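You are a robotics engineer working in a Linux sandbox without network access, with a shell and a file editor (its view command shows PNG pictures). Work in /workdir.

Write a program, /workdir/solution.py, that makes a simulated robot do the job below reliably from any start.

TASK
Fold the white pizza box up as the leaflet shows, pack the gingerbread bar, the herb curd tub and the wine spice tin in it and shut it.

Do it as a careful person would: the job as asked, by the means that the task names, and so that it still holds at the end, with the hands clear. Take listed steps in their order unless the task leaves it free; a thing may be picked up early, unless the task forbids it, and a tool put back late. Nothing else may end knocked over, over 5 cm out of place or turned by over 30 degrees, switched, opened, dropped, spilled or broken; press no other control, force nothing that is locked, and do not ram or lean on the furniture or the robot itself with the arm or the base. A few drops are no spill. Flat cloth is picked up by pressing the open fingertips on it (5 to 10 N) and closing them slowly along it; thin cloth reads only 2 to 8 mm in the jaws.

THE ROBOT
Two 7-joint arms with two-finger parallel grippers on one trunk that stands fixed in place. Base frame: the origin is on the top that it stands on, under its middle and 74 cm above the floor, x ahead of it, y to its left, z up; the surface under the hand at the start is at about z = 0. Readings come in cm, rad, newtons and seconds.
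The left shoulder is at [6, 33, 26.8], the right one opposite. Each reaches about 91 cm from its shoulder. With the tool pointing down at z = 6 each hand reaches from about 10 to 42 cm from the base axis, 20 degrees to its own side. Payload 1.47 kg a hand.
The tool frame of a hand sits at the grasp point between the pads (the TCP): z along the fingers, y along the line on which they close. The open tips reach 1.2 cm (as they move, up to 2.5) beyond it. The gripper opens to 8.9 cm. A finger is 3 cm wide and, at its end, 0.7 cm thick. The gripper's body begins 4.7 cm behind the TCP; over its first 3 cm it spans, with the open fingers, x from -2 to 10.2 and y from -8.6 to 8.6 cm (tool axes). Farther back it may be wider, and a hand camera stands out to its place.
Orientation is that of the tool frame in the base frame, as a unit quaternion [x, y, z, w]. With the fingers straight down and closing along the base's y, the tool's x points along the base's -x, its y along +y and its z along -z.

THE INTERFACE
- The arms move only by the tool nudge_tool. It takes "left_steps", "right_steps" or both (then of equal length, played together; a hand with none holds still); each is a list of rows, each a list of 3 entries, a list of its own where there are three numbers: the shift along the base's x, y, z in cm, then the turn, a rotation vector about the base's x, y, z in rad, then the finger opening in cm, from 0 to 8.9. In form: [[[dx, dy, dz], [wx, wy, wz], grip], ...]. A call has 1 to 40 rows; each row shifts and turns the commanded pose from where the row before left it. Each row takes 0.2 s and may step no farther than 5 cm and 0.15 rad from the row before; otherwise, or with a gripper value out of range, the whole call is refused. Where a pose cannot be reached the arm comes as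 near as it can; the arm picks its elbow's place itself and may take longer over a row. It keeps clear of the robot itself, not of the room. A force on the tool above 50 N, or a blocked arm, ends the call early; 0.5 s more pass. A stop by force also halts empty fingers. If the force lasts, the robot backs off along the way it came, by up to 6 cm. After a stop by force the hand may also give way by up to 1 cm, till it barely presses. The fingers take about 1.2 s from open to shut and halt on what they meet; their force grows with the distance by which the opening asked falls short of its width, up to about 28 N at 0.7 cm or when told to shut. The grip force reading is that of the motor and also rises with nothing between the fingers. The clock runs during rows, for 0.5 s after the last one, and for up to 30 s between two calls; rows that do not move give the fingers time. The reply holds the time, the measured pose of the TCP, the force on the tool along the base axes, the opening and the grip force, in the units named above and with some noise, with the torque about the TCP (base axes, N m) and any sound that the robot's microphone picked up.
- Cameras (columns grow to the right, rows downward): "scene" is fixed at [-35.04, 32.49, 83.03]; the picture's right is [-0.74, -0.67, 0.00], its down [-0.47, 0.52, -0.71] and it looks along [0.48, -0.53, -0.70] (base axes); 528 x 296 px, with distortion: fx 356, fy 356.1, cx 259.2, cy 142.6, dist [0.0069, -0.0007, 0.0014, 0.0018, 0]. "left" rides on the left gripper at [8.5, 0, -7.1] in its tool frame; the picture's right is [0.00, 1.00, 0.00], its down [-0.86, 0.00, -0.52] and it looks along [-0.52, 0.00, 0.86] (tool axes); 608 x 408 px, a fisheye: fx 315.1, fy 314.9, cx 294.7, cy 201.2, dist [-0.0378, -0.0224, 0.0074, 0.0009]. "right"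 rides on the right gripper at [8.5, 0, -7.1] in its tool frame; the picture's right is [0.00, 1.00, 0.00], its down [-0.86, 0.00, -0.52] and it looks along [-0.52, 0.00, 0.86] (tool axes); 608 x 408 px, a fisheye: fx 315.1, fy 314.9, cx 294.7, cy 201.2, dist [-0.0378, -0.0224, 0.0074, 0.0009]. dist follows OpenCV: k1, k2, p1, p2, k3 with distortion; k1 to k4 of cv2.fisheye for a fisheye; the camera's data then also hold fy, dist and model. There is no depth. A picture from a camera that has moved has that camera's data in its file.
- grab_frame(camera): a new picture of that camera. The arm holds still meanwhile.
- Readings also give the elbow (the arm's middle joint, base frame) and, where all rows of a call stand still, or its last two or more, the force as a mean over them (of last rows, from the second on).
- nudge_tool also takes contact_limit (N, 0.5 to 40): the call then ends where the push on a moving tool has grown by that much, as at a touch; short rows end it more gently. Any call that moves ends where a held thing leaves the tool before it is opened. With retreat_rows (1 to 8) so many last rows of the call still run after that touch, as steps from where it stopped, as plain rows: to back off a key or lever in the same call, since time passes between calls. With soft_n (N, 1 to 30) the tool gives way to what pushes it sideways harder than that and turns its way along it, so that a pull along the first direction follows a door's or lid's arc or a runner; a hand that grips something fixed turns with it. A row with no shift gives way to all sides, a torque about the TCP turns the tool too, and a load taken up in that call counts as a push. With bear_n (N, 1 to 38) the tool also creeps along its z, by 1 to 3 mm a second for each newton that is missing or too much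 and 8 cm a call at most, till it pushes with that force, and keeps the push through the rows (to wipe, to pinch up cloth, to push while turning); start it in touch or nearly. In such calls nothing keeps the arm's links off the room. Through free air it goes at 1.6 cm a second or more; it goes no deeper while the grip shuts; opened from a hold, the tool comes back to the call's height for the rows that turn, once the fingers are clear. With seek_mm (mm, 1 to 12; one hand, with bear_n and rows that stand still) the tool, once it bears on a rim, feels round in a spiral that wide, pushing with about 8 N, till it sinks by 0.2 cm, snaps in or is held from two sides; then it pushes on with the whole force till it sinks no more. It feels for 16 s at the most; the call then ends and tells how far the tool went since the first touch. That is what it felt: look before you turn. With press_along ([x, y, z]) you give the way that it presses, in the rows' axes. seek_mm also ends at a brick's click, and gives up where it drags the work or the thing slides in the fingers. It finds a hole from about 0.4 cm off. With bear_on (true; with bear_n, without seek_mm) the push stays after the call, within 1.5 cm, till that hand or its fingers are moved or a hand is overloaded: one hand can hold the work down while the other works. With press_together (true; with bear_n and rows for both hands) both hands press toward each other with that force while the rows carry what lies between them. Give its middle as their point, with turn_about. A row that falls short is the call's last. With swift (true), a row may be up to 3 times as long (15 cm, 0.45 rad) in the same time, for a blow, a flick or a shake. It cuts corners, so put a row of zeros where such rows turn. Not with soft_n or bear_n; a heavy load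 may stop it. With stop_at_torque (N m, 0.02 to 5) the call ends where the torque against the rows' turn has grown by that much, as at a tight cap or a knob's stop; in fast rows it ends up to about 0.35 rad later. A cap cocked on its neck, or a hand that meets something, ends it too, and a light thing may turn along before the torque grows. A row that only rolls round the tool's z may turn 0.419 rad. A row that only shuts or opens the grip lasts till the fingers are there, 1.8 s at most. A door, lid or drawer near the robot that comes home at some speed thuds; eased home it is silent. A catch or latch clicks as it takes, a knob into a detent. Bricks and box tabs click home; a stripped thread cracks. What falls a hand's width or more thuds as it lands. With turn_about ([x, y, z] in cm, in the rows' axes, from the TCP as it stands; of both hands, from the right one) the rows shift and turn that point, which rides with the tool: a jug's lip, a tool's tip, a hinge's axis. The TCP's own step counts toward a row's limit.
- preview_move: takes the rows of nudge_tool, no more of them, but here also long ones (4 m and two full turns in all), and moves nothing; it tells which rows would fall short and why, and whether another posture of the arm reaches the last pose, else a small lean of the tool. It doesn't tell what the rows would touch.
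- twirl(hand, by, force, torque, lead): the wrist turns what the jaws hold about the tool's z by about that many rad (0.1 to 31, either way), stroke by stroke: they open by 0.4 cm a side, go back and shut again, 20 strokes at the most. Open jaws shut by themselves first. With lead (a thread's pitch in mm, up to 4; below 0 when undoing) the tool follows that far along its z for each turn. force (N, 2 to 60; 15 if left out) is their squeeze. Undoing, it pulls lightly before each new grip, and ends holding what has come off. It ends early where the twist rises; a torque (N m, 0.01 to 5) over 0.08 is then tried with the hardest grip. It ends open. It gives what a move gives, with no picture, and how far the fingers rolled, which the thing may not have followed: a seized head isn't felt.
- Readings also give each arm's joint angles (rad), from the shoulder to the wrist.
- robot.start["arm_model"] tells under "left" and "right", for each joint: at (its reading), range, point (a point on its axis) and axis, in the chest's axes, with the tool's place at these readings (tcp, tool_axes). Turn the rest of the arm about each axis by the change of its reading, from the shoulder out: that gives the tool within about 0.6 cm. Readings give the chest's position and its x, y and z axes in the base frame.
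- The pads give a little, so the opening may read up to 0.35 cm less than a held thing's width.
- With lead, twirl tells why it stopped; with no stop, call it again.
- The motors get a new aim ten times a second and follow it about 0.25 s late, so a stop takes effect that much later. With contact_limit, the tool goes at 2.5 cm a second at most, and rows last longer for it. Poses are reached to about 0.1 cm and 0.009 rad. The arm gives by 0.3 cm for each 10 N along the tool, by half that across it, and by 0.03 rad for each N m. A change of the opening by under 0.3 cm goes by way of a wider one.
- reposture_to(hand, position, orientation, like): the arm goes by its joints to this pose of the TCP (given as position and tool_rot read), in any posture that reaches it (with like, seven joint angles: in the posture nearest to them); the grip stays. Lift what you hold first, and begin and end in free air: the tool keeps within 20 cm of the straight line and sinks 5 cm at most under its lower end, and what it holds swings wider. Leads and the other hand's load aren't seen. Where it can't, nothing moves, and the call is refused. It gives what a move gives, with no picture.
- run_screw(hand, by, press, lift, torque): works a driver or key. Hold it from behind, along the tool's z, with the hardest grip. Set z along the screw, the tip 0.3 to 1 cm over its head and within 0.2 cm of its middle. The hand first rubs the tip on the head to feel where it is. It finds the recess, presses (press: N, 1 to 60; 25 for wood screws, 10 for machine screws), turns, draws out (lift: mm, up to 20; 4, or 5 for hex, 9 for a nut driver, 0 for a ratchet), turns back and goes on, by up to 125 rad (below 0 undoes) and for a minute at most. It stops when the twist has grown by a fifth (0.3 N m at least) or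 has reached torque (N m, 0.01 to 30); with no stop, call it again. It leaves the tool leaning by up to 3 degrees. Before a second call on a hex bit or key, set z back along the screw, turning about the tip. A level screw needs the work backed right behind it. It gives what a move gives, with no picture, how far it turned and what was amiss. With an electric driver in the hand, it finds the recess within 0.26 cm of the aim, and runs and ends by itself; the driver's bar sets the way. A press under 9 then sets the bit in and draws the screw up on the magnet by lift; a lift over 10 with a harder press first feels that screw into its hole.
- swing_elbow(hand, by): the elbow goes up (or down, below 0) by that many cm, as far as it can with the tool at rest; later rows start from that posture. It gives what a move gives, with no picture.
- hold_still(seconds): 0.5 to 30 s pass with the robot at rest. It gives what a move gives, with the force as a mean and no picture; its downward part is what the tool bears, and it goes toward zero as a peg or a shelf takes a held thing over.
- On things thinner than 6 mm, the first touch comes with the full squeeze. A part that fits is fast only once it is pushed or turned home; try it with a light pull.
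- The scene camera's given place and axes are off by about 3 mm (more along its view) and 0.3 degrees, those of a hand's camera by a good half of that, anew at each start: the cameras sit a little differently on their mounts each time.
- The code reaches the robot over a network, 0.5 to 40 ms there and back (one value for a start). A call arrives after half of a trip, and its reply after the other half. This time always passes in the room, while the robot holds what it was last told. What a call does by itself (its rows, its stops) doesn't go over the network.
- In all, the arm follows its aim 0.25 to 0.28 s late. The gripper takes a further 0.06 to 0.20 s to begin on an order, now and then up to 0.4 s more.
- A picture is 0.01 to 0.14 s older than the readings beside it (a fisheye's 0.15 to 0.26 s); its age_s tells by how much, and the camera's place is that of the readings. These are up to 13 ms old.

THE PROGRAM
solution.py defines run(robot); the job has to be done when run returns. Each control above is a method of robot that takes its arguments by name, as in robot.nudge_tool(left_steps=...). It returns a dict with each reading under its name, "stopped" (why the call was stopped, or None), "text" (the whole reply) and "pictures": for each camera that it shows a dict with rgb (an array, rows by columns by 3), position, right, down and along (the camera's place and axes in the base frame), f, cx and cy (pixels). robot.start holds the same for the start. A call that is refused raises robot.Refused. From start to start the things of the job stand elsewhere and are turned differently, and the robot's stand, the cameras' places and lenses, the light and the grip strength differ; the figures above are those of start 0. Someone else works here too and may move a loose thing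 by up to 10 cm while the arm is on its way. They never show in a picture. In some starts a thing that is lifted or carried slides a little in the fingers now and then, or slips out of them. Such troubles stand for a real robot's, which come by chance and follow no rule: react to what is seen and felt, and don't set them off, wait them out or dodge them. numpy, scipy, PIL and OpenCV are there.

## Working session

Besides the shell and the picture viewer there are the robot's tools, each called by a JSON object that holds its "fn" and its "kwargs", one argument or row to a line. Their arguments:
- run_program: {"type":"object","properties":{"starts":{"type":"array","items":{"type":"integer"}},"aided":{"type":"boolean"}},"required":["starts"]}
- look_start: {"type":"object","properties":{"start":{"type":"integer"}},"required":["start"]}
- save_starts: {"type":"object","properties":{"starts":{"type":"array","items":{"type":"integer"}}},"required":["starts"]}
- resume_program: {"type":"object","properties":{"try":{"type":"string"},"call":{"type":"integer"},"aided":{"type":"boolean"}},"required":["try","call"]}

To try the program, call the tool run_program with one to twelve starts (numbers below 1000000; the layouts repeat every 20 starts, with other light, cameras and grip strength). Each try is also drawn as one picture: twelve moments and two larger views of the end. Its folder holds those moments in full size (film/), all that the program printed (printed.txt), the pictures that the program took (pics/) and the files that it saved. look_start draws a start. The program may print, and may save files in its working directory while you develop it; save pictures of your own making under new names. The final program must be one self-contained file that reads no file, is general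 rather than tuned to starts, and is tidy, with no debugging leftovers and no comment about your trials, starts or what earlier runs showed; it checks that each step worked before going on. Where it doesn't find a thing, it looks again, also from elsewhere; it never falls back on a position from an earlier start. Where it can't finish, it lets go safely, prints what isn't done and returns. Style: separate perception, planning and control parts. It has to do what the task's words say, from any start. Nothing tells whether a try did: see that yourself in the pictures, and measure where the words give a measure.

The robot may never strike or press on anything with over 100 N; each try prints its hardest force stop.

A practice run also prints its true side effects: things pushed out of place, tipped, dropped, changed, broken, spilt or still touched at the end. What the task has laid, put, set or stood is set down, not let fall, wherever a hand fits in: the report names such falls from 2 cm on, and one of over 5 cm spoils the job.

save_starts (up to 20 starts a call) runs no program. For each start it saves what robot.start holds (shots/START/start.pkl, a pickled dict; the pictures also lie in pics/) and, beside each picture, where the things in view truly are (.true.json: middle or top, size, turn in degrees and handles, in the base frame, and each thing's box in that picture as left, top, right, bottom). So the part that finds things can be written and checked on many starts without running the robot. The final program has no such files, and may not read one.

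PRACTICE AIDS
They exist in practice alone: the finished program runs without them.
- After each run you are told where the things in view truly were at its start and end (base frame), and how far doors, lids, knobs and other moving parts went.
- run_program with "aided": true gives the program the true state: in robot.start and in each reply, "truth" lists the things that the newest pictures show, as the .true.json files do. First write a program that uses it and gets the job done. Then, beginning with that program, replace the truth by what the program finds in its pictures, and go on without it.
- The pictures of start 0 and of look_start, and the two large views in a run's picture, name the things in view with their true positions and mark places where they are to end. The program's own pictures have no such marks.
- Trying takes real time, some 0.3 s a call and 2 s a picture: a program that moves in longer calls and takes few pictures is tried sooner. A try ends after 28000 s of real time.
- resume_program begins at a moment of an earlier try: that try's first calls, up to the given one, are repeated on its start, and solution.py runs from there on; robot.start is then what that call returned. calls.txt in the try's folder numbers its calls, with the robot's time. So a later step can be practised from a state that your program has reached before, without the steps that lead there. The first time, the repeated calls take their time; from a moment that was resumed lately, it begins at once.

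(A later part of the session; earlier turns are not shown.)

```bash
cd /workdir; ls; ls runs; cat dev/lib.py; cat dev/prim.py; cat dev/l.sh dev/mont.py dev/viz.py
```

```text
dev
pics
runs
shots
solution.py
start0
tmp
002_start6
003_start6
004_start6
005_start6
006_start6
007_start6
008_start6
009_start6
010_start6
011_start6
012_start6
013_start6
014_start6
015_start6
016_start6
import numpy as np, cv2, pickle, json, time
from scipy.spatial.transform import Rotation as Rot, Slerp
np.set_printoptions(precision=2,suppress=True,linewidth=200)
import builtins
_log=open('log.txt','w'); _all=open('all.txt','w')
def print(*a,**k): builtins.print(*a,**k,file=_log,flush=True)
rad=np.radians; deg=np.degrees
HANDS=('left','right')
def V(*a): return np.array(a,float)
def unit(a): a=np.asarray(a,float); return a/np.linalg.norm(a)
def tool(z, x):
    z=unit(z); x=np.array(x,float); x=unit(x-z*(x@z))
    return Rot.from_matrix(np.column_stack([x,np.cross(z,x),z]))
def rv(axis,a): return Rot.from_rotvec(unit(axis)*rad(a))
def rodr(a,t):
    K=np.array([[0,-a[2],a[1]],[a[2],0,-a[0]],[-a[1],a[0],0]])
    return np.eye(3)+np.sin(t)*K+(1-np.cos(t))*K@K
class Arm:
    def __init__(s,m,chest):
        s.at=np.array(m['at']); s.rng=np.array(m['range']); s.pt=np.array(m['point'])+chest
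        s.ax=np.array([unit(a) for a in m['axis']]); s.tcp=np.array(m['tcp'])+chest; s.R0=Rot.from_matrix(np.array(m['tool_axes']).T).as_matrix()
    def fk(s,q):
        R=np.eye(3); t=np.zeros(3); P=[];A=[]
        for i in range(7):
            P.append(R@s.pt[i]+t); A.append(R@s.ax[i])
            Q=rodr(s.ax[i],q[i]-s.at[i]); t=t+R@(s.pt[i]-Q@s.pt[i]); R=R@Q
        return R@s.tcp+t,R@s.R0,np.array(P),np.array(A)
    def ik(s,p,R,q,ref=None,it=60):
        q=np.array(q,float); Rm=R.as_matrix()
        for k in range(it):
            t,M,P,A=s.fk(q)
            e=np.r_[(p-t)/30,Rot.from_matrix(Rm@M.T).as_rotvec()]
            J=np.vstack([np.cross(A,t-P).T/30,A.T])
            Ji=J.T@np.linalg.inv(J@J.T+1e-4*np.eye(6))
            dq=Ji@e
            if ref is not None and k<it-8:
                g=np.zeros(7); g[2]=-q[2]*.6; g[4]=-q[4]*.1
                dq+=(np.eye(7)-Ji@J)@g
            dq*=min(1,.4/np.abs(dq).max()) if np.abs(dq).max()>0 else 1
            q=np.clip(q+dq,s.rng[:,0]+.03,s.rng[:,1]-.03)
            if ref is None and np.abs(e).max()<1e-4: break
        return q,np.abs(e).max()
    def natural(s,p,R):
        w=p-24*R.apply([0,0,1])-s.pt[0]; az=np.arctan2(w[1],w[0]); x=R.apply([1,0,0])
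        j7=(np.arctan2(x[1],x[0])-az+np.pi)%(2*np.pi)-np.pi
        best=None
        for d in (0,2*np.pi*-np.sign(j7)):
            q0=V(az*s.ax[0][2],0,0,1.0,0,1.0,np.clip((j7+d)*s.s7,-3,3))
            q,e=s.ik(p,R,q0,ref=1)
            c=e*100+abs(q[2])
            if best is None or c<best[0]: best=(c,q,e)
            if e<1e-3 and abs(q[2])<.2: break
        return best[1:]
class Bot:
    def __init__(s,robot):
        s.r=robot; s.last=robot.start; s.T={}; s.n=0
        s.grip={h:min(8.9,max(0,robot.start[h+'_width'])) for h in HANDS}
        am=robot.start.get('arm_model') or ARM_MODEL
        s.arm={h:Arm(am[h],V(0,0,26.8)) for h in HANDS}
        for a in s.arm.values():
            a.s7=np.sign(a.fk(V(0,0,0,1,0,1,0))[3][6][2])
        s.cmd={h:s.pose(h) for h in HANDS}
        s.note(robot.start)
    def note(s,r):
        s.n+=1
        _all.write('#%d\n%s\n'%(s.n-1,r['text'])); _all.flush()
        if 'left_position' in r: s.last=r
        if 'truth' in r:
            s.fresh=[]
            for t in r['truth']:
                n=t['name'].replace('white pizza box ','').replace('white pizza box','box'); s.T[n]=t; s.fresh.append(n)
        return r
    def pose(s,h): return np.array(s.last[h+'_position']),Rot.from_quat(s.last[h+'_tool_rot'])
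    def force(s,h): return np.array(s.last[h+'_ft_force'])
    def extra(s):
        return [l for l in s.last['text'].split('\n') if not any(l.startswith(k) for k in('time_s','left_','right_','chest')) and 'joints allow' not in l]
    def angles(s):
        ab=lambda n:''.join(w[0] for w in n.split()).upper()+('d' if n=='lid' else '')
        return ' '.join(f"{ab(n)}={s.T[n]['now']:.0f}" for n in sorted(s.fresh) if 'now' in s.T[n])+' box %s %s t%s'%(s.T['box']['centre'],s.T['box']['yaw'],s.T['box']['tilt'])
    def path(s,h,wps,step=3.0,ang=0.12):
        p0,R0=s.cmd[h]; g0=s.grip[h]; rows=[]
        for w in wps:
            p,R,g=(list(w)+[None]*2)[:3]; R=R0 if R is None else R; g=g0 if g is None else g
            p=p0 if p is None else np.array(p,float)
            d=p-p0; v=(R*R0.inv()).as_rotvec()
            n=int(max(1,np.ceil(np.linalg.norm(d)/step),np.ceil(np.linalg.norm(v)/ang)))
            rows+=[[list(d/n),list(v/n),float(g)]]*n
            p0,R0,g0=p,R,g
        return rows,(p0,R0),g0
    def move(s,step=3.0,ang=0.12,tag='',quiet=False,**kw):
        P={h:s.path(h,kw.pop(h),step,ang) for h in HANDS if h in kw}
        n=max(len(v[0]) for v in P.values())
        rows={h:v[0]+[[[0,0,0],[0,0,0],float(v[2])]]*(n-len(v[0])) for h,v in P.items()}
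        bad=False
        for i in range(0,n,40):
            s.note(s.r.nudge_tool(**{h+'_steps':r[i:i+40] for h,r in rows.items()},**kw))
            bad=bool(s.last['stopped']) or 'out of reach' in s.last['text']
            if bad: break
        if s.last['stopped']: s.cmd={h:s.pose(h) for h in HANDS}
        for h,v in P.items():
            s.grip[h]=v[2]
            s.cmd[h]=s.pose(h) if (bad or 'bear_n' in kw or 'soft_n' in kw or MEASURED) else v[1]
            if not quiet or bad: print(f'#{s.n-1} {tag} {h[0]}',s.inbox(h),'e%.2f'%np.linalg.norm(s.pose(h)[0]-v[1][0]),'F',np.round(s.B.inv().apply(s.force(h)),1),'w',s.last[h+'_width'],'| o',np.round(s.B.inv().apply(s.force(HANDS[h=='left'])),0),'STOP' if s.last['stopped'] else '',[e[:130] for e in s.extra() if 'as much as was asked' not in e and 'stops so far' not in e] or '')
        return s.last
    def touch(s,h,d=(0,0,-3),lim=3):
        s.move(**{h:[(s.cmd[h][0]+V(*d),)]},contact_limit=lim,step=.15,tag='touch')
    def press(s,h,d=.45):
        s.move(**{h:[(s.cmd[h][0]-V(0,0,d),)]+[(None,)]*2},step=.05,tag='press')
    def bear(s,h,n,rows=6):
        s.move(**{h:[(None,)]*rows},bear_n=n,bear_on=True,tag='bear')
    def ang(s,*names): return ' '.join(f"{n}={s.T[n]['now']:.1f}" if n in s.fresh else n+'=?' for n in names)+' box %s %s t%s'%(s.T['box']['centre'],s.T['box']['yaw'],s.T['box']['tilt'])
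    def repost(s,h,p,R):
        q,e=s.arm[h].natural(np.array(p,float),R)
        s.note(s.r.reposture_to(hand=h,position=list(map(float,p)),orientation=list(R.as_quat()),like=list(q)))
        s.cmd[h]=s.pose(h)
        print(f'#{s.n-1} repost',h,'e %.3f'%e,np.array(s.last[h+'_joint angles']))
    def look(s,c):
        r=s.note(s.r.grab_frame(camera=c)); return r['pictures'][c]
    def boxframe(s):
        b=s.T['box']; yaw=b['yaw']
        M={'left side':(-8.12,0),'right side':(8.12,0),'front wall':(0,-8.65),'back wall':(0,8.65)}
        A=[(0,0)]+[M[n] for n in M if n in s.fresh]; Q=[b['centre'][:2]]+[s.T[n]['pivot'][:2] for n in M if n in s.fresh]
        A=np.array(A,float); Q=np.array(Q); a=A-A.mean(0); q=Q-Q.mean(0)
        ys=[yaw]
        if len(A)>2: ys+=[yaw+(deg(np.arctan2((a[:,0]*q[:,1]-a[:,1]*q[:,0]).sum(),(a*q).sum()))-yaw+180)%360-180]*2
        s.B=rv([0,0,1],np.mean(ys)); s.o=V(*Q.mean(0),0)-s.B.apply(V(*A.mean(0),0))
    def inbox(s,h): return s.B.inv().apply(s.pose(h)[0]-s.o)
    def W(s,*p): return s.o+s.B.apply(V(*p) if len(p)==3 else np.array(p[0],float))
MEASURED=False
def tiplen(g): return float(np.interp(g,[0,2,4,6,7.5,8.9],[2.44,2.52,2.43,2.1,1.72,1.23]))

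ARM_MODEL= {'left': {'at': [0.60598, 0.3269, 0.20752, 1.67587, -0.07261, 1.14616, -2.3089], 'range': [[-3.05433, 3.05433], [-2.02458, 2.05949], [-3.05433, 3.05433], [-0.05236, 3.15905], [-3.05433, 3.05433], [-1.65806, 3.10669], [-3.05433, 3.05433]], 'point': [[6.0, 33.0, 0.0], [6.0, 33.0, 0.0], [13.73, 27.64, 27.75], [17.12, 23.98, 26.1], [40.68, -1.08, 19.04], [40.68, -1.08, 19.04], [45.79, -6.71, 9.34]], 'axis': [[0.0, 0.0, -1.0], [0.5696, 0.8219, 0.0], [-0.264, 0.1829, -0.947], [0.7177, 0.6932, -0.0662], [-0.6131, 0.6741, 0.4119], [0.7398, 0.6729, 0.0], [0.0, 0.0, 1.0]], 'slides': [False, False, False, False, False, False, False], 'tcp': [45.79, -6.71, -5.64], 'tool_axes': [[-1.0, 0.0, 0.0], [0.0, 1.0, 0.0], [0.0, 0.0, -1.0]]}, 'right': {'at': [-0.91926, -0.59428, 0.42778, 2.28499, 0.23859, 1.41197, 2.54486], 'range': [[-3.05433, 3.05433], [-2.02458, 2.05949], [-3.05433, 3.05433], [-0.05236, 3.15905], [-3.05433, 3.05433], [-1.65806, 3.10669], [-3.05433, 3.05433]], 'point': [[6.0, -33.0, 0.0], [6.0, -33.0, 0.0], [-3.95, -19.95, 24.28], [0.18, -21.78, 26.95], [30.17, -39.93, 28.99], [30.17, -39.93, 28.99], [36.47, -44.2, 19.3]], 'axis': [[0.0, 0.0, 1.0], [0.7952, 0.6063, 0.0], [-0.3395, 0.4453, 0.8285], [0.5152, 0.825, -0.2323], [0.8171, -0.5546, -0.1577], [0.5618, 0.8273, 0.0012], [0.0011, 0.0007, -1.0]], 'slides': [False, False, False, False, False, False, False], 'tcp': [36.49, -44.19, 4.32], 'tool_axes': [[-1.0, -0.0003, -0.0011], [-0.0003, 1.0, 0.0007], [0.0011, 0.0007, -1.0]]}}
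Z=V(0,0,1)
STILL=[(None,)]*2
def other(h): return HANDS[h=='left']
def fbox(b,h): return b.B.inv().apply(b.force(h))
def tippose(b,P,Rb,g,toward=None):
    """TCP pose that puts the tip (middle, or the pad edge of the finger on side `toward`) at box point P."""
    y=0 if toward is None else np.sign(Rb.apply([0,1,0])@toward)*g/2
    return (b.W(np.array(P,float)-Rb.apply([0,y,tiplen(g)])),b.B*Rb,g)
def tipnow(b,h,toward=None):
    p,R=b.pose(h); R=b.B.inv()*R; g=b.last[h+'_width']
    y=0 if toward is None else np.sign(R.apply([0,1,0])@toward)*g/2
    return b.inbox(h)+R.apply([0,y,tiplen(g)])
def down(cam,lean=(0,0,0)):
    """tool down, camera toward cam, body leaning by the vector lean (degrees)"""
    R=tool([0,0,-1],cam); lean=np.array(lean,float)
    return R if not lean.any() else rv(np.cross(Z,lean),np.linalg.norm(lean))*R
def hold(b,h,P,Rb,g=6,depth=.8):
    b.move(**{h:[tippose(b,(P[0],P[1],max(1,tipnow(b,h)[2])),Rb,g),tippose(b,(P[0],P[1],.9),Rb,g)]},quiet=True)
    b.move(**{h:[tippose(b,(P[0],P[1],.3-depth),Rb,g)]+STILL},step=.08,tag='hold')
def rise(b,h,z=8):
    p=b.cmd[h][0].copy(); p[2]=z; b.move(**{h:[(p,)]},quiet=True)
def peel(b,h,H,out,L,Rb,g,N,top,name):
    """friction lift of a flat panel's edge; H hinge point (box frame, z=0)"""
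    def at(r,a): return tippose(b,H+r*(np.cos(rad(a))*out+np.sin(rad(a))*Z)+.02*Z,Rb,g,out)
    def push(a): return fbox(b,h)@(np.cos(rad(a))*out+np.sin(rad(a))*Z)
    b.move(**{h:[tippose(b,H+(L+.7)*out+Z*max(1,tipnow(b,h)[2]),Rb,g,out),tippose(b,H+(L+.7)*out+Z*.7,Rb,g,out)]},quiet=True)
    b.move(**{h:[at(L+.7,0),at(L,0)]},step=.12,quiet=True)
    r=L; a=0; log=[]
    for k in range(8):
        r-=np.clip((N-push(0))*.05,.05,.3)
        b.move(**{h:[at(r,0)]+STILL},step=.1,quiet=True)
        if push(0)>N*.85: break
    log.append('r%.2f N%.1f'%(r,push(0)))
    while a<top:
        r-=np.clip((N-push(a))*.05,-.2,.25); a+=top/6
        b.move(**{h:[at(r,a)]+STILL},step=.25,quiet=True)
        log.append('%.0f:r%.2f N%.1f %.0f'%(a,r,push(a),b.T[name]['now']))
        if push(a)<N*.25: break
    print('peel',name,log)
    b.move(**{h:[at(L+.3,a),tippose(b,H+(L+.8)*out+Z*L*np.sin(rad(a)),Rb,g,out)]},step=.4,quiet=True)
    print(b.ang(name))
def side(b,h,sg,cam,y=0):
    name='left side' if sg<0 else 'right side'
    out=V(sg,0,0); g=3.5; Rb=down(cam,out*7); H=V(sg*8.1,y,0)
    peel(b,h,H,out,4.85,Rb,g,12,36,name)
    def P(x,z): return tippose(b,H+x*out+z*Z,Rb,g,out)
    b.move(**{h:[P(5.5,.4),P(4.8,.4),P(4.1,1.3),P(3.3,2.2),P(2.2,3.0),P(1.0,3.5),P(0,3.7)]+STILL},step=.5,quiet=True)
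    goal=106
    x=0
    for k in range(5):
        t=tipnow(b,h,out)-H-.15*Z; r=np.hypot(t@out,t[2]); a=deg(np.arctan2(t[2],t@out))+deg(.15/r)
        print('  felt %.1f'%a,fbox(b,h),b.ang(name))
        if a>goal-.7: break
        x-=rad(goal-a)*r; b.move(**{h:[P(x,3.7)]+STILL},step=.2,quiet=True)
    b.move(**{h:[P(1.2,3.7),P(1.2,7)]},step=.7,quiet=True)
    print(b.ang(name))
#!/bin/bash
d=$(ls -d /workdir/runs/* | tail -1); [ -n "$1" ] && d=$(ls -d /workdir/runs/$(printf %03d $1)_*)
echo $d; cat $(find $d -name log.txt) | cut -c1-${2:-200} | sed 's/  */ /g; s/\[ /[/g'; tail -20 $d/printed.txt
import sys,cv2,numpy as np,glob,os
# usage: mont.py run scale cols names...
run=glob.glob('/workdir/runs/%03d_*'%int(sys.argv[1]))[0]; sc=float(sys.argv[2]); cols=int(sys.argv[3])
fs=[f for f in sorted(glob.glob(run+'/pics/*.png')) if not os.path.basename(f).startswith('000')]
if len(sys.argv)>4:
    if sys.argv[4]=='film': fs=sorted(glob.glob(run+'/film/*.png')); sel=sys.argv[5:]
    elif sys.argv[4]=='own': fs=sorted(f for f in glob.glob(run+'/*.png')+glob.glob(run+'/*/*.png') if '/pics/' not in f and '/film' not in f); sel=sys.argv[5:]
    else: sel=sys.argv[4:]
    if sel: fs=[fs[int(i)] for i in sel]
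ims=[]
for f in fs:
    im=cv2.imread(f)
    if f.endswith(('_left.png','_right.png')) and '/pics/' in f: im=cv2.rotate(im,cv2.ROTATE_180)
    im=cv2.resize(im,None,fx=sc,fy=sc,interpolation=cv2.INTER_CUBIC if sc>1 else cv2.INTER_AREA)
    cv2.putText(im,os.path.basename(f)[:-4],(4,16),0,.5,(0,255,255),1); ims.append(im)
h=max(i.shape[0] for i in ims); w=max(i.shape[1] for i in ims)
ims=[cv2.copyMakeBorder(i,0,h-i.shape[0],0,w-i.shape[1],0) for i in ims]
while len(ims)%cols: ims.append(np.zeros_like(ims[0]))
cv2.imwrite('/workdir/tmp/a.png',np.vstack([np.hstack(ims[i:i+cols]) for i in range(0,len(ims),cols)]))
print(len(fs),'pictures')
import cv2,numpy as np,json
def load(path):
    d=json.load(open(path+'.json')); d['rgb']=cv2.imread(path+'.png')[...,::-1].copy(); return d
def project(c,P):
    P=np.asarray(P,float); d=P-np.array(c['position'])
    x=d@np.array(c['right']); y=d@np.array(c['down']); z=d@np.array(c['along'])
    k=c['dist']
    if c['model']=='fisheye':
        r=np.hypot(x,y)+1e-9; th=np.arctan2(r,z); t2=th*th
        s=th*(1+t2*(k[0]+t2*(k[1]+t2*(k[2]+t2*k[3]))))/r
        u,v=x*s,y*s
    else:
        u,v=x/z,y/z; r2=u*u+v*v; s=1+r2*(k[0]+r2*(k[1]+r2*k[4]))
        u,v=u*s+2*k[2]*u*v+k[3]*(r2+2*u*u), v*s+k[2]*(r2+2*v*v)+2*k[3]*u*v
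    return np.stack([c['f']*u+c['cx'],c['fy']*v+c['cy']],-1)
def rect(c,o,ex,ey,xr,yr,ppc):
    X,Y=np.meshgrid(np.arange(xr[0],xr[1],1/ppc),np.arange(yr[0],yr[1],1/ppc))
    uv=project(c,np.array(o)+X[...,None]*np.array(ex)+Y[...,None]*np.array(ey)).astype(np.float32)
    return cv2.remap(c['rgb'],uv[...,0],uv[...,1],cv2.INTER_CUBIC)
```

View /workdir/start0/pics/000_scene.png

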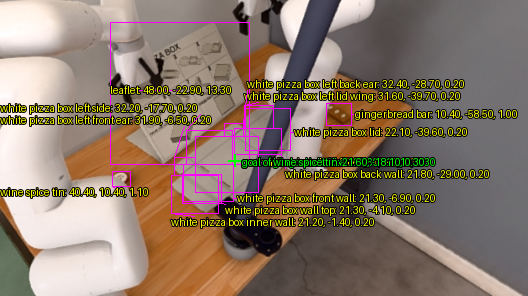

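```bash
cd /workdir; ls tmp pics runs/016_start6/pics runs/002_start6/pics runs/003_start6/pics; python3 dev/mont.py 16 1 2; cat shots/6/pics/000_left.true.json | head -c 3000
```

```text
pics:

runs/002_start6/pics:
000_left.json
000_left.png
000_right.json
000_right.png
000_scene.json
000_scene.png
004_left.json
004_left.png
006_left.json
006_left.png
008_left.json
008_left.png
010_left.json
010_left.png
012_left.json
012_left.png
014_left.json
014_left.png
018_right.json
018_right.png
020_right.json
020_right.png
022_right.json
022_right.png
025_right.json
025_right.png

runs/003_start6/pics:
000_left.json
000_left.png
000_right.json
000_right.png
000_scene.json
000_scene.png
004_left.json
004_left.png
006_left.json
006_left.png
022_left.json
022_left.png
024_left.json
024_left.png
027_left.json
027_left.png

runs/016_start6/pics:
000_left.json
000_left.png
000_right.json
000_right.png
000_scene.json
000_scene.png
093_left.json
093_left.png

tmp:
a.png
b.png
ov0.png
ov1.png
overview.py
1 pictures
{"time_s": 0.0, "things": [{"name": "white pizza box", "centre": [21.2, 4.0, 0.2], "size": [16.3, 17.3, 0.3], "yaw": -175.0, "tilt": 0, "foot_top_z": [0.0, 0.3], "box": [-16, -89, 98, 56]}, {"name": "gingerbread bar", "centre": [21.7, -33.9, 1.0], "size": [10.0, 4.5, 2.0], "yaw": -2.0, "tilt": 0, "foot_top_z": [0.0, 2.0]}, {"name": "white pizza box inside", "top": [21.2, 3.8, 0.3], "size": [13.6, 13.6], "yaw": -175.0}, {"name": "herb curd tub", "centre": [23.3, 29.7, 1.3], "size": [5.5, 5.5, 2.5], "yaw": 98.0, "tilt": 0, "foot_top_z": [0.0, 2.5], "box": [98, -107, 186, -35]}, {"name": "wine spice tin", "centre": [29.3, 38.3, 1.1], "size": [5.3, 5.3, 2.2], "yaw": -86.0, "tilt": 0, "foot_top_z": [0.0, 2.2], "box": [187, -71, 259, -11]}, {"name": "leaflet", "centre": [49.1, -4.3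, 13.3], "size": [42.0, 19.3, 26.5], "yaw": -91.0, "tilt": 0, "foot_top_z": [0.0, 26.5], "box": [-32, 72, 126, 403]}, {"name": "white pizza box left back ear", "centre": [32.7, -6.0, 0.2], "handles": [[31.9, -8.2, 0.2]], "moves": "turns", "axis": [-1.0, -0.09, 0.0], "pivot": [32.5, -3.3, 0.2], "now": 0.0, "shut_open": [90.0, 0.0], "box": [-26, 56, -7, 93]}, {"name": "white pizza box left side", "centre": [31.7, 4.9, 0.2], "moves": "turns", "axis": [0.09, -1.0, 0.0], "pivot": [29.3, 4.7, 0.2], "now": 0.0, "shut_open": [90.0, 0.0], "box": [-26, 2, 58, 92]}, {"name": "white pizza box left lid wing", "centre": [32.7, -17.0, 0.2], "handles": [[34.1, -18.0, 0.2]], "moves": "turns", "axis": [0.09, -1.0, 0.0], "pivot": [30.8, -16.9, 0.2], "now": 0.0, "shut_open": [90.0, 0.0]}, {"name": "white pizza box back wall", "centre": [22.2, -7.1, 0.2], "moves": "turns", "axis": [-1.0, -0.09, 0.0], "pivot": [22.0, -4.7, 0.2], "now": -0.0, "shut_open": [90.0, 0.0]}, {"name": "white pizza box left front ear", "centre": [30.7, 16.1, 0.2], "handles": [[29.5, 18.3, 0.2]], "moves": "turns", "axis": [1.0, 0.09, 0.0], "pivot": [31.0, 13.2, 0.2], "now": -0.0, "shut_open": [90.0, 0.0], "box": [26, -11, 84, 52]}, {"name": "white pizza box lid", "centre": [23.2, -17.6, 0.2], "moves": "turns", "axis": [-1.0, -0.09, 0.0], "pivot": [22.4, -9.4, 0.2], "now": 0.0, "shut_open": [90.0, 0.0]}, {"name": "white pizza box front wall", "centre": [20.2, 15.0, 0.2], "moves": "turns", "axis": [1.0, 0.09, 0.0], "pivot": [20.4, 12.6, 0.2], "now": -0.0, "shut_open": [90.0, 0.0], "box": [-9, -99, 121, 44]}, {"name": "white pizza box right back ear", "centre": [11.7, -8.0, 0.2], "handles": [[12.3, -10.0, 0.2]], "moves": "turns", "axis": [-1.0, -0.09, 0.0], "pivot": [11.4, -5.3, 0.2], "now": 0.0, "shut_open": [90.0, 0.0]},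 {"name": "white pizza box wall top", "centre": [19.9, 17.7, 0.2], "moves": "turns", "axis": [1.0, 0.09, 0.0], "pivot": [20.0, 17.4, 0.2], "now": -0.0, "shut_open": [90.0, 0.0], "box": [15, -99, 123, 23]}, {"name": "white pizza box lid flap", "centre": [24.1, -27.6, 0.2], "handles": [[24.2, -28.8, 0.2]], "moves": "turns", "axis": [-1.0, -0.09, 0.0], "pivot": [23.9, -25.7, 0.2], "now": 0.0, "shut_open": [90.0,
```

View /workdir/tmp/a.png

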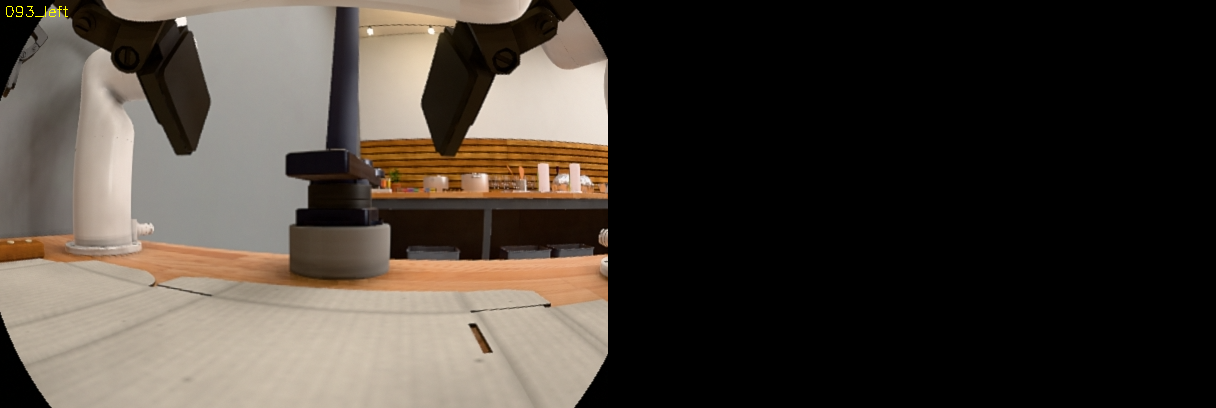

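```bash
cd /workdir; python3 dev/mont.py 2 0.8 3
```

```text
10 pictures
```

View /workdir/tmp/a.png

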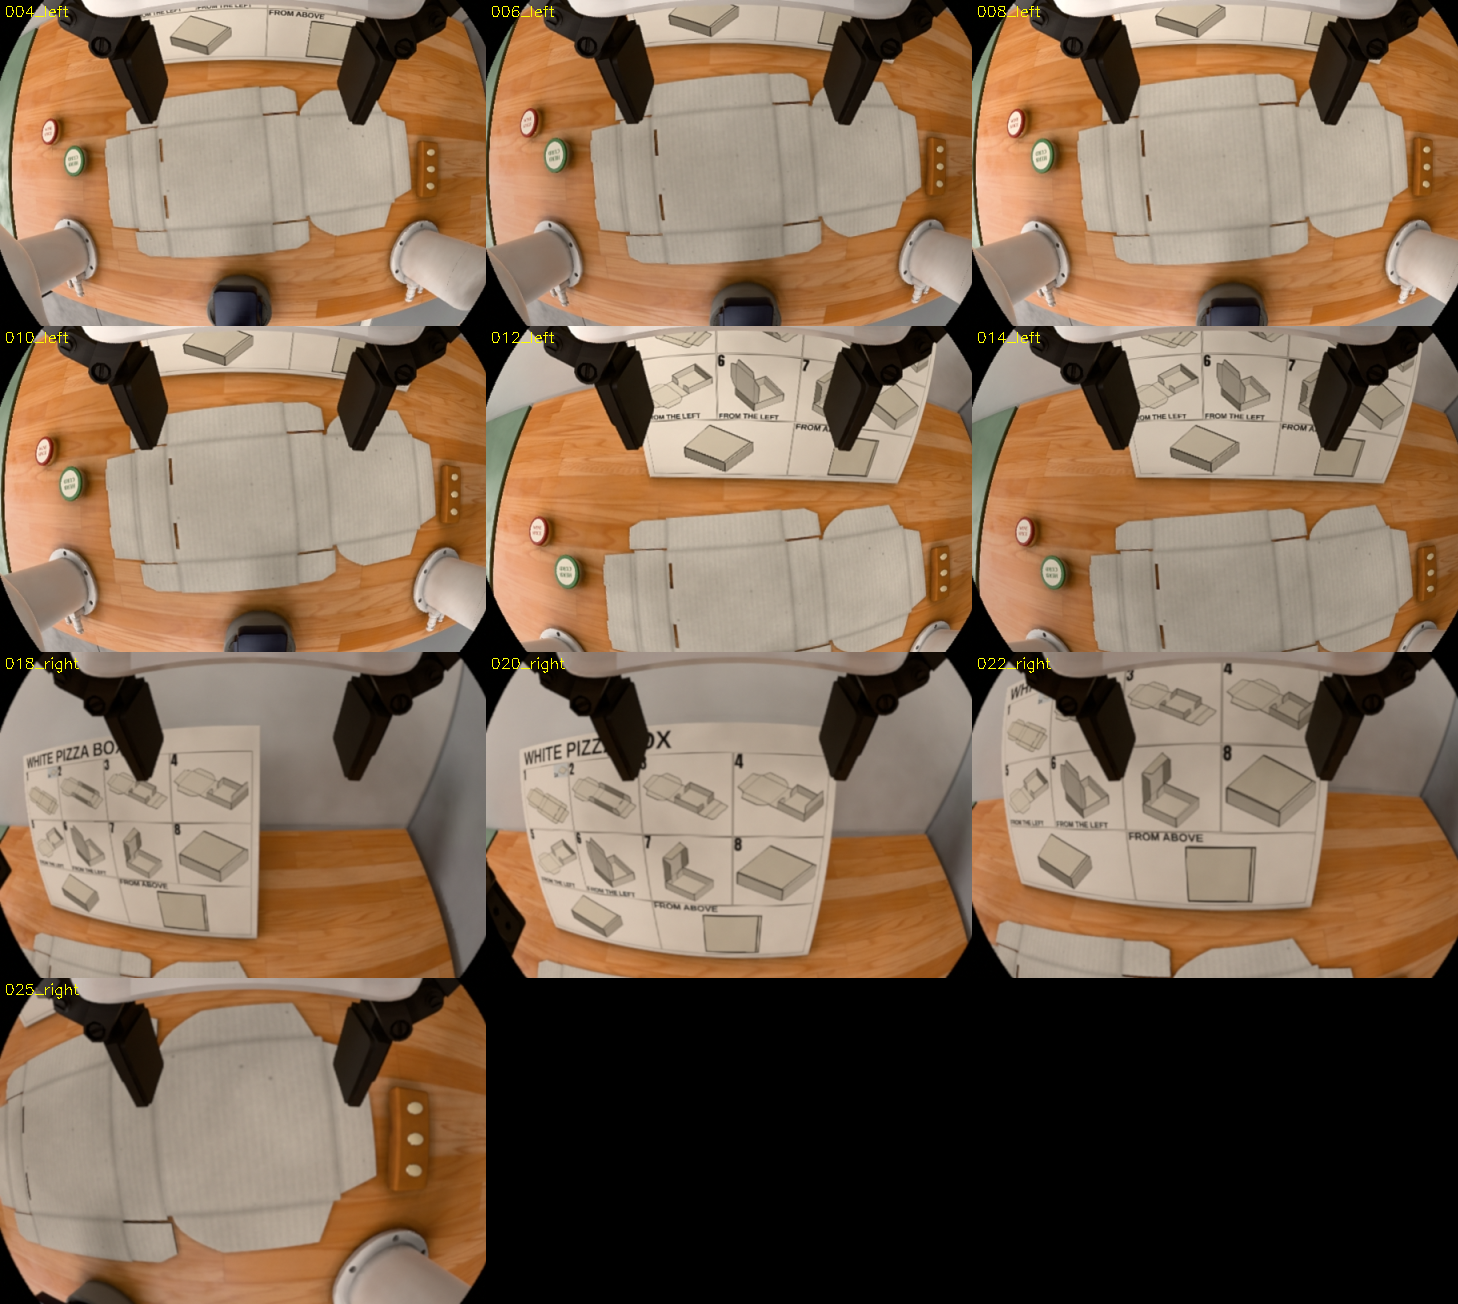

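```bash
cd /workdir; ls -R runs/014_start6 | head -60; dev/l.sh 14 170; sed -n '/^def run/,$p' solution.py; cat runs/015_start6/printed.txt | tail -8; head -60 runs/014_start6/all.txt
```

```text
runs/014_start6:
all.txt
calls.txt
film
film.png
log.txt
pics
printed.txt
solution.py

runs/014_start6/film:
00_0s.png
01_9s.png
02_14s.png
03_14s.png
04_19s.png
05_27s.png
06_33s.png
07_38s.png
08_44s.png
09_44s.png
10_50s.png
11_50s.png

runs/014_start6/pics:
000_left.json
000_left.png
000_right.json
000_right.png
000_scene.json
000_scene.png
007_right.json
007_right.png
/workdir/runs/014_start6
#2 repost right q [0.94 -0.02 -0. 2.31 0. 0.86 2.42] e 0.000 got [0.8 -0.02 0.14 2.3 0. 0.86 2.42] err [-0.02 0.03 0.03] 
#3 repost left q [1.24 -0.53 0. 2.76 -0. 0.9 -1.81] e 0.000 got [1.22 -0.53 0.02 2.76 0.01 0.91 -1.82] err [-0.07 0.03 0.01] 
#4 l [5.43 -1.81 3.44] e0.31 F [-0.2 0. -0.1] w 5.98 | o [-0. 1. -0.] 
#7 touch r [-10.89 0.04 2.36] e2.06 F [0.6 -0.6 0.3] w 6.0 | o [0. -0. -0.] STOP 
VAR 6 4 0 12 z0 0.06
#9 touch l [5.4 -1.82 2.4 ] e1.67 F [0.9 0.5 0.8] w 5.98 | o [1. -0. 1.] STOP 
#10 press l [5.41 -1.68 2.29] e0.70 F [2.7 -4.8 22.2] w 6.23 | o [-1. -1. 0.] 
x -11.949999999999998 [-10.59 0.55 -0.2 ] [-9.86 0.12 2.58] left side=3.5 box [21.2, 3.9, 0.2] -175.0 t0
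5 N 11.4 T 2.6 [-9.76 0.16 2.91] left side=7.7 box [21.1, 3.9, 0.2] -175.0 t0 
10 N 9.1 T 4.0 [-9.66 0.18 3.37] left side=13.0 box [21.1, 3.8, 0.2] -175.0 t0 
15 N 10.1 T 4.6 [-9.56 0.2 3.77] left side=17.8 box [21.1, 3.8, 0.2] -175.0 t0 
20 N 8.0 T 4.6 [-9.44 0.21 4.09] left side=22.1 box [21.1, 3.8, 0.2] -175.0 t0 
25 N 0.0 T -0.4 [-8.73 0.02 4.45] left side=5.3 box [21.1, 3.8, 0.2] -175.0 t0 
released left side=5.3 box [21.1, 3.8, 0.2] -175.0 t0
left side=5.3 box [21.1, 3.8, 0.2] -175.0 t0
def run(robot):
    b=Bot(robot); b.boxframe(); b.B=Rot.identity(); b.o=V(0,0,0)
    b.move(right=[(V(26,-12,28),)],left=[(V(26,22,28),)],quiet=True)
    k=0
    for cr,cl in (([0,-1,0],[0,1,0]),([1,0,0],[0,1,0]),([1,0,0],[1,0,0]),([0,1,0],[0,1,0])):
        b.repost('right',V(24,-8,8),down(cr)); b.repost('left',V(24,22,8),down(cl))
        for g in (0,3.5,8.9):
            b.move(right=[(None,None,g)],left=[(V(24,17,8),None,g)],quiet=True)
            r=probe(b,'left',[0,-20,0],g)
            if k==0: print(r)
            k+=1
            print(cr,cl,g,'gap',25-.5*((first(r) or 41)-1),r['text'][:100])
        b.move(left=[(V(24,22,8),)],quiet=True)
    b.move(right=[(V(30,-30,20),)],quiet=True)
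    for c in ([1,0,0],[0,1,0],[-1,0,0]):
        b.repost('left',V(24,0,10),down(c))
        for y in (0,8):
            for z in (3,10,20):
                b.move(left=[(V(24,y,z),None,3.5)],quiet=True)
                r=probe(b,'left',[-30,0,0],3.5)
                print(c,y,z,'xmin',24-.75*((first(r) or 41)-1),r['text'][:110].replace('\n',' '))
    b.repost('left',V(20,10,10),down([1,0,0]))
    b.move(left=[(V(20,5,10),tool([-.8,-.3,-.5],[0,0,-1]),8.9)])
    b.look('left')
    s.note(s.r.reposture_to(hand=h,position=list(map(float,p)),orientation=list(R.as_quat()),like=list(q)))
           ~~~~~~~~~~~~~~~~^^^^^^^^^^^^^^^^^^^^^^^^^^^^^^^^^^^^^^^^^^^^^^^^^^^^^^^^^^^^^^^^^^^^^^^^^^^^^^^
           ~~~~~~~~~~~~^^
Refused: it found no way there; nothing moved
#0
time_s: 0.0
left_position: [46.07, 44.55, 23.3]
left_tool_rot: [0.0, 1.0, 0.0, 0.0]
left_ft_force: [0.6, 0.0, -0.3]
left_torque: [0.02, 0.02, 0.0]
left_width: 8.87
left_grasp_force: 0.0
left_joint angles: [-1.491, -0.414, 1.082, 2.199, 0.394, 1.175, 2.538]
left_elbow: [9.94, 23.09, 54.42]
right_position: [39.03, -3.21, 30.59]
right_tool_rot: [0.0, 1.0, 0.0, 0.0]
right_ft_force: [0.3, 0.3, 0.2]
right_torque: [0.01, 0.01, 0.0]
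right_width: 8.89
right_grasp_force: 0.0
right_joint angles: [0.667, -0.117, 0.063, 1.946, 0.007, 1.312, -2.414]
right_elbow: [7.22, -31.83, 56.37]
chest position: [-0.01, -0.01, 26.8]
chest axes: [[1.0, 0.0, 0.0], [0.0, 1.0, 0.0], [0.0, 0.0, 1.0]]
#1
time_s: 2.5
left_position: [24.49, 24.31, 27.98]
left_tool_rot: [0.0, 1.0, 0.0, 0.002]
left_ft_force: [-0.2, -0.5, 0.0]
left_torque: [0.0, 0.0, -0.01]
left_width: 5.98
left_grasp_force: 0.1
left_joint angles: [-0.749, -1.375, 0.578, 2.569, 0.593, 1.852, 2.705]
left_elbow: [-12.55, 12.16, 36.67]
right_position: [27.55, -10.49, 28.05]
right_tool_rot: [0.0, 1.0, 0.0, 0.0]
right_ft_force: [0.1, -0.8, -0.5]
right_torque: [0.03, 0.04, -0.01]
right_width: 4.99
right_grasp_force: 0.0
right_joint angles: [0.702, -0.578, 0.086, 2.412, 0.049, 1.306, -2.382]
right_elbow: [-3.47, -40.04, 54.28]
left joints allow a turn about the tool's z of: [6.283, -0.349]
right joints allow a turn about the tool's z of: [6.109, -2.094]
chest position: [-0.01, -0.01, 26.8]
chest axes: [[1.0, 0.0, 0.0], [0.0, 1.0, 0.0], [0.0, 0.0, 1.0]]
#2
time_s: 8.6
left_position: [24.52, 24.36, 27.96]
left_tool_rot: [0.0, 1.0, 0.0, 0.0]
left_ft_force: [-0.5, -0.3, 0.8]
left_torque: [-0.03, -0.01, -0.05]
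left_width: 5.98
left_grasp_force: 0.0
left_joint angles: [-0.752, -1.37, 0.579, 2.567, 0.593, 1.854, 2.704]
left_elbow: [-12.46, 12.32, 36.9]
right_position: [31.41, 1.94, 15.03]
right_tool_rot: [0.738, -0.675, 0.0, 0.001]
right_ft_force: [0.2, 0.4, -0.4]
right_torque: [0.03, -0.02, 0.01]
right_width: 4.99
right_grasp_force: 0.0
right_joint angles: [0.803, -0.021, 0.14, 2.3, 0.003, 0.864, 2.421]
right_elbow: [8.75, -29.03, 56.14]
```

```bash
cd /workdir; sed -n '/^def run/,$p' runs/014_start6/solution.py; sed -n '/^def run/,$p' runs/015_start6/solution.py; cat dev/../tmp/overview.py | head -40
```

```text
def run(robot):
    b=Bot(robot); b.boxframe()
    b.move(right=[(b.W(-5,15,28),None,5)],left=[(b.W(-5,-20,28),None,6)],quiet=True)
    b.repost('right',b.W(-10,3,15),b.B*tool([0,0,-1],[0,1,0]))
    b.repost('left',b.W(5.5,-2,15),b.B*tool([0,0,-1],[1,0,0]))
    b.move(left=[(b.W(5.5,-2,3.2),None,6)])
    b.look('right')
    for g,tilt,roll,N in ((6,4,0,12),(6,4,15,12),(6,15,0,12),(6,4,0,20)):
        b.boxframe()
        Rr=b.B*rv([0,1,0],-tilt)*rv([1,0,0],roll)*tool([0,0,-1],[0,1,0])
        side=np.sign(Rr.apply([0,1,0])@b.B.apply([-1,0,0]))
        off=Rr.apply([0,side*g/2,tiplen(g)])
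        def F(x,z): return (b.W(x,0,z)-off,Rr,g)
        b.move(right=[F(-13.7,3),F(-13.7,1)],quiet=True)
        b.touch('right')
        z0=b.pose('right')[0][2]+off[2]; print('VAR',g,tilt,roll,N,'z0 %.2f'%z0)
        b.move(left=[(b.cmd['left'][0]+V(0,0,.3),)],quiet=True)
        b.touch('left'); b.press('left',.8)
        for x in np.arange(-13,-11.9,.15):
            b.move(right=[F(x,z0-.03)]+[(None,)],step=.1,quiet=True)
            f=b.B.inv().apply(b.force('right'))
            if f[0]<-N: break
        print('x',x,f,b.inbox('right'),b.ang('left side'))
        r=4.85
        for a in (5,10,15,20,25,30,40,50,60):
            b.move(right=[F(x+4.85-r*np.cos(rad(a)),z0+r*np.sin(rad(a)))]+[(None,)]*2,step=.3,quiet=True)
            f=b.B.inv().apply(b.force('right')); th=rad(b.T['left side']['now'])
            print(a,'N %.1f T %.1f'%(-f[0]*np.cos(th)+f[2]*np.sin(th),-f[0]*np.sin(th)-f[2]*np.cos(th)),b.inbox('right'),b.ang('left side'),b.extra() or '')
            if deg(th)<a-10: break
        b.move(right=[(b.cmd['right'][0]+b.B.apply([-2.5,0,0]),)]+[(None,)]*2,step=.5,quiet=True)
        print('released',b.ang('left side'))
        b.move(right=[(None,)]*20,quiet=True)
        print(b.ang('left side'))
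        if b.T['left side']['now']>1: break
def run(robot):
    b=Bot(robot); b.boxframe()
    b.move(right=[(b.W(-5,15,28),None,3.5)],left=[(b.W(-5,-20,28),None,6)],quiet=True)
    b.repost('right',b.W(-11,3,15),b.B*down([0,1,0]))
    b.repost('left',b.W(3.5,-2,15),b.B*down([1,0,0]))
    b.look('right')
    hold(b,'left',(3.5,-2),down([1,0,0]))
    side(b,'right',-1,[0,1,0],1)
    print(b.last['left_joint angles'],b.last['right_joint angles'])
    rise(b,'left',14); rise(b,'right',14)
    b.move(left=[(b.W(0,-12,18),)],right=[(b.W(-5,12,18),)],quiet=True)
    b.repost('right',b.W(-3.5,8,15),b.B*down([-1,0,0]))
    b.repost('left',b.W(11,-5,15),b.B*down([0,-1,0]))
    b.look('left'); b.boxframe()
    hold(b,'right',(-3.5,0),down([-1,0,0]))
    side(b,'left',1,[0,-1,0],-1)
    print(b.last['left_joint angles'],b.last['right_joint angles'])
    b.look('left'); print(b.angles())
import json,pickle,numpy as np,cv2
for s in range(20):
    T={}
    for c in ('scene','left','right'):
        for t in json.load(open(f'shots/{s}/pics/000_{c}.true.json'))['things']:
            T[t['name']]=t
    d=pickle.load(open(f'shots/{s}/start.pkl','rb'))
    print('==',s,d['left_position'],d['right_position'],d['pictures']['scene']['position'], d['chest position'])
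    for n,t in T.items():
        if 'size' in t: print('   ',n,t.get('centre',t.get('top')),t['size'],t['yaw'])
    print('   ',[n.replace('white pizza box ','') for n,t in T.items() if 'size' not in t])
ims=[cv2.imread(f'shots/{s}/pics/000_scene.png') for s in range(20)]
for k in range(2):
    a=ims[k*10:k*10+10]+[np.zeros_like(ims[0])]*2
    cv2.imwrite(f'tmp/ov{k}.png',np.vstack([np.hstack(a[i*3:i*3+3]) for i in range(4)]))
```

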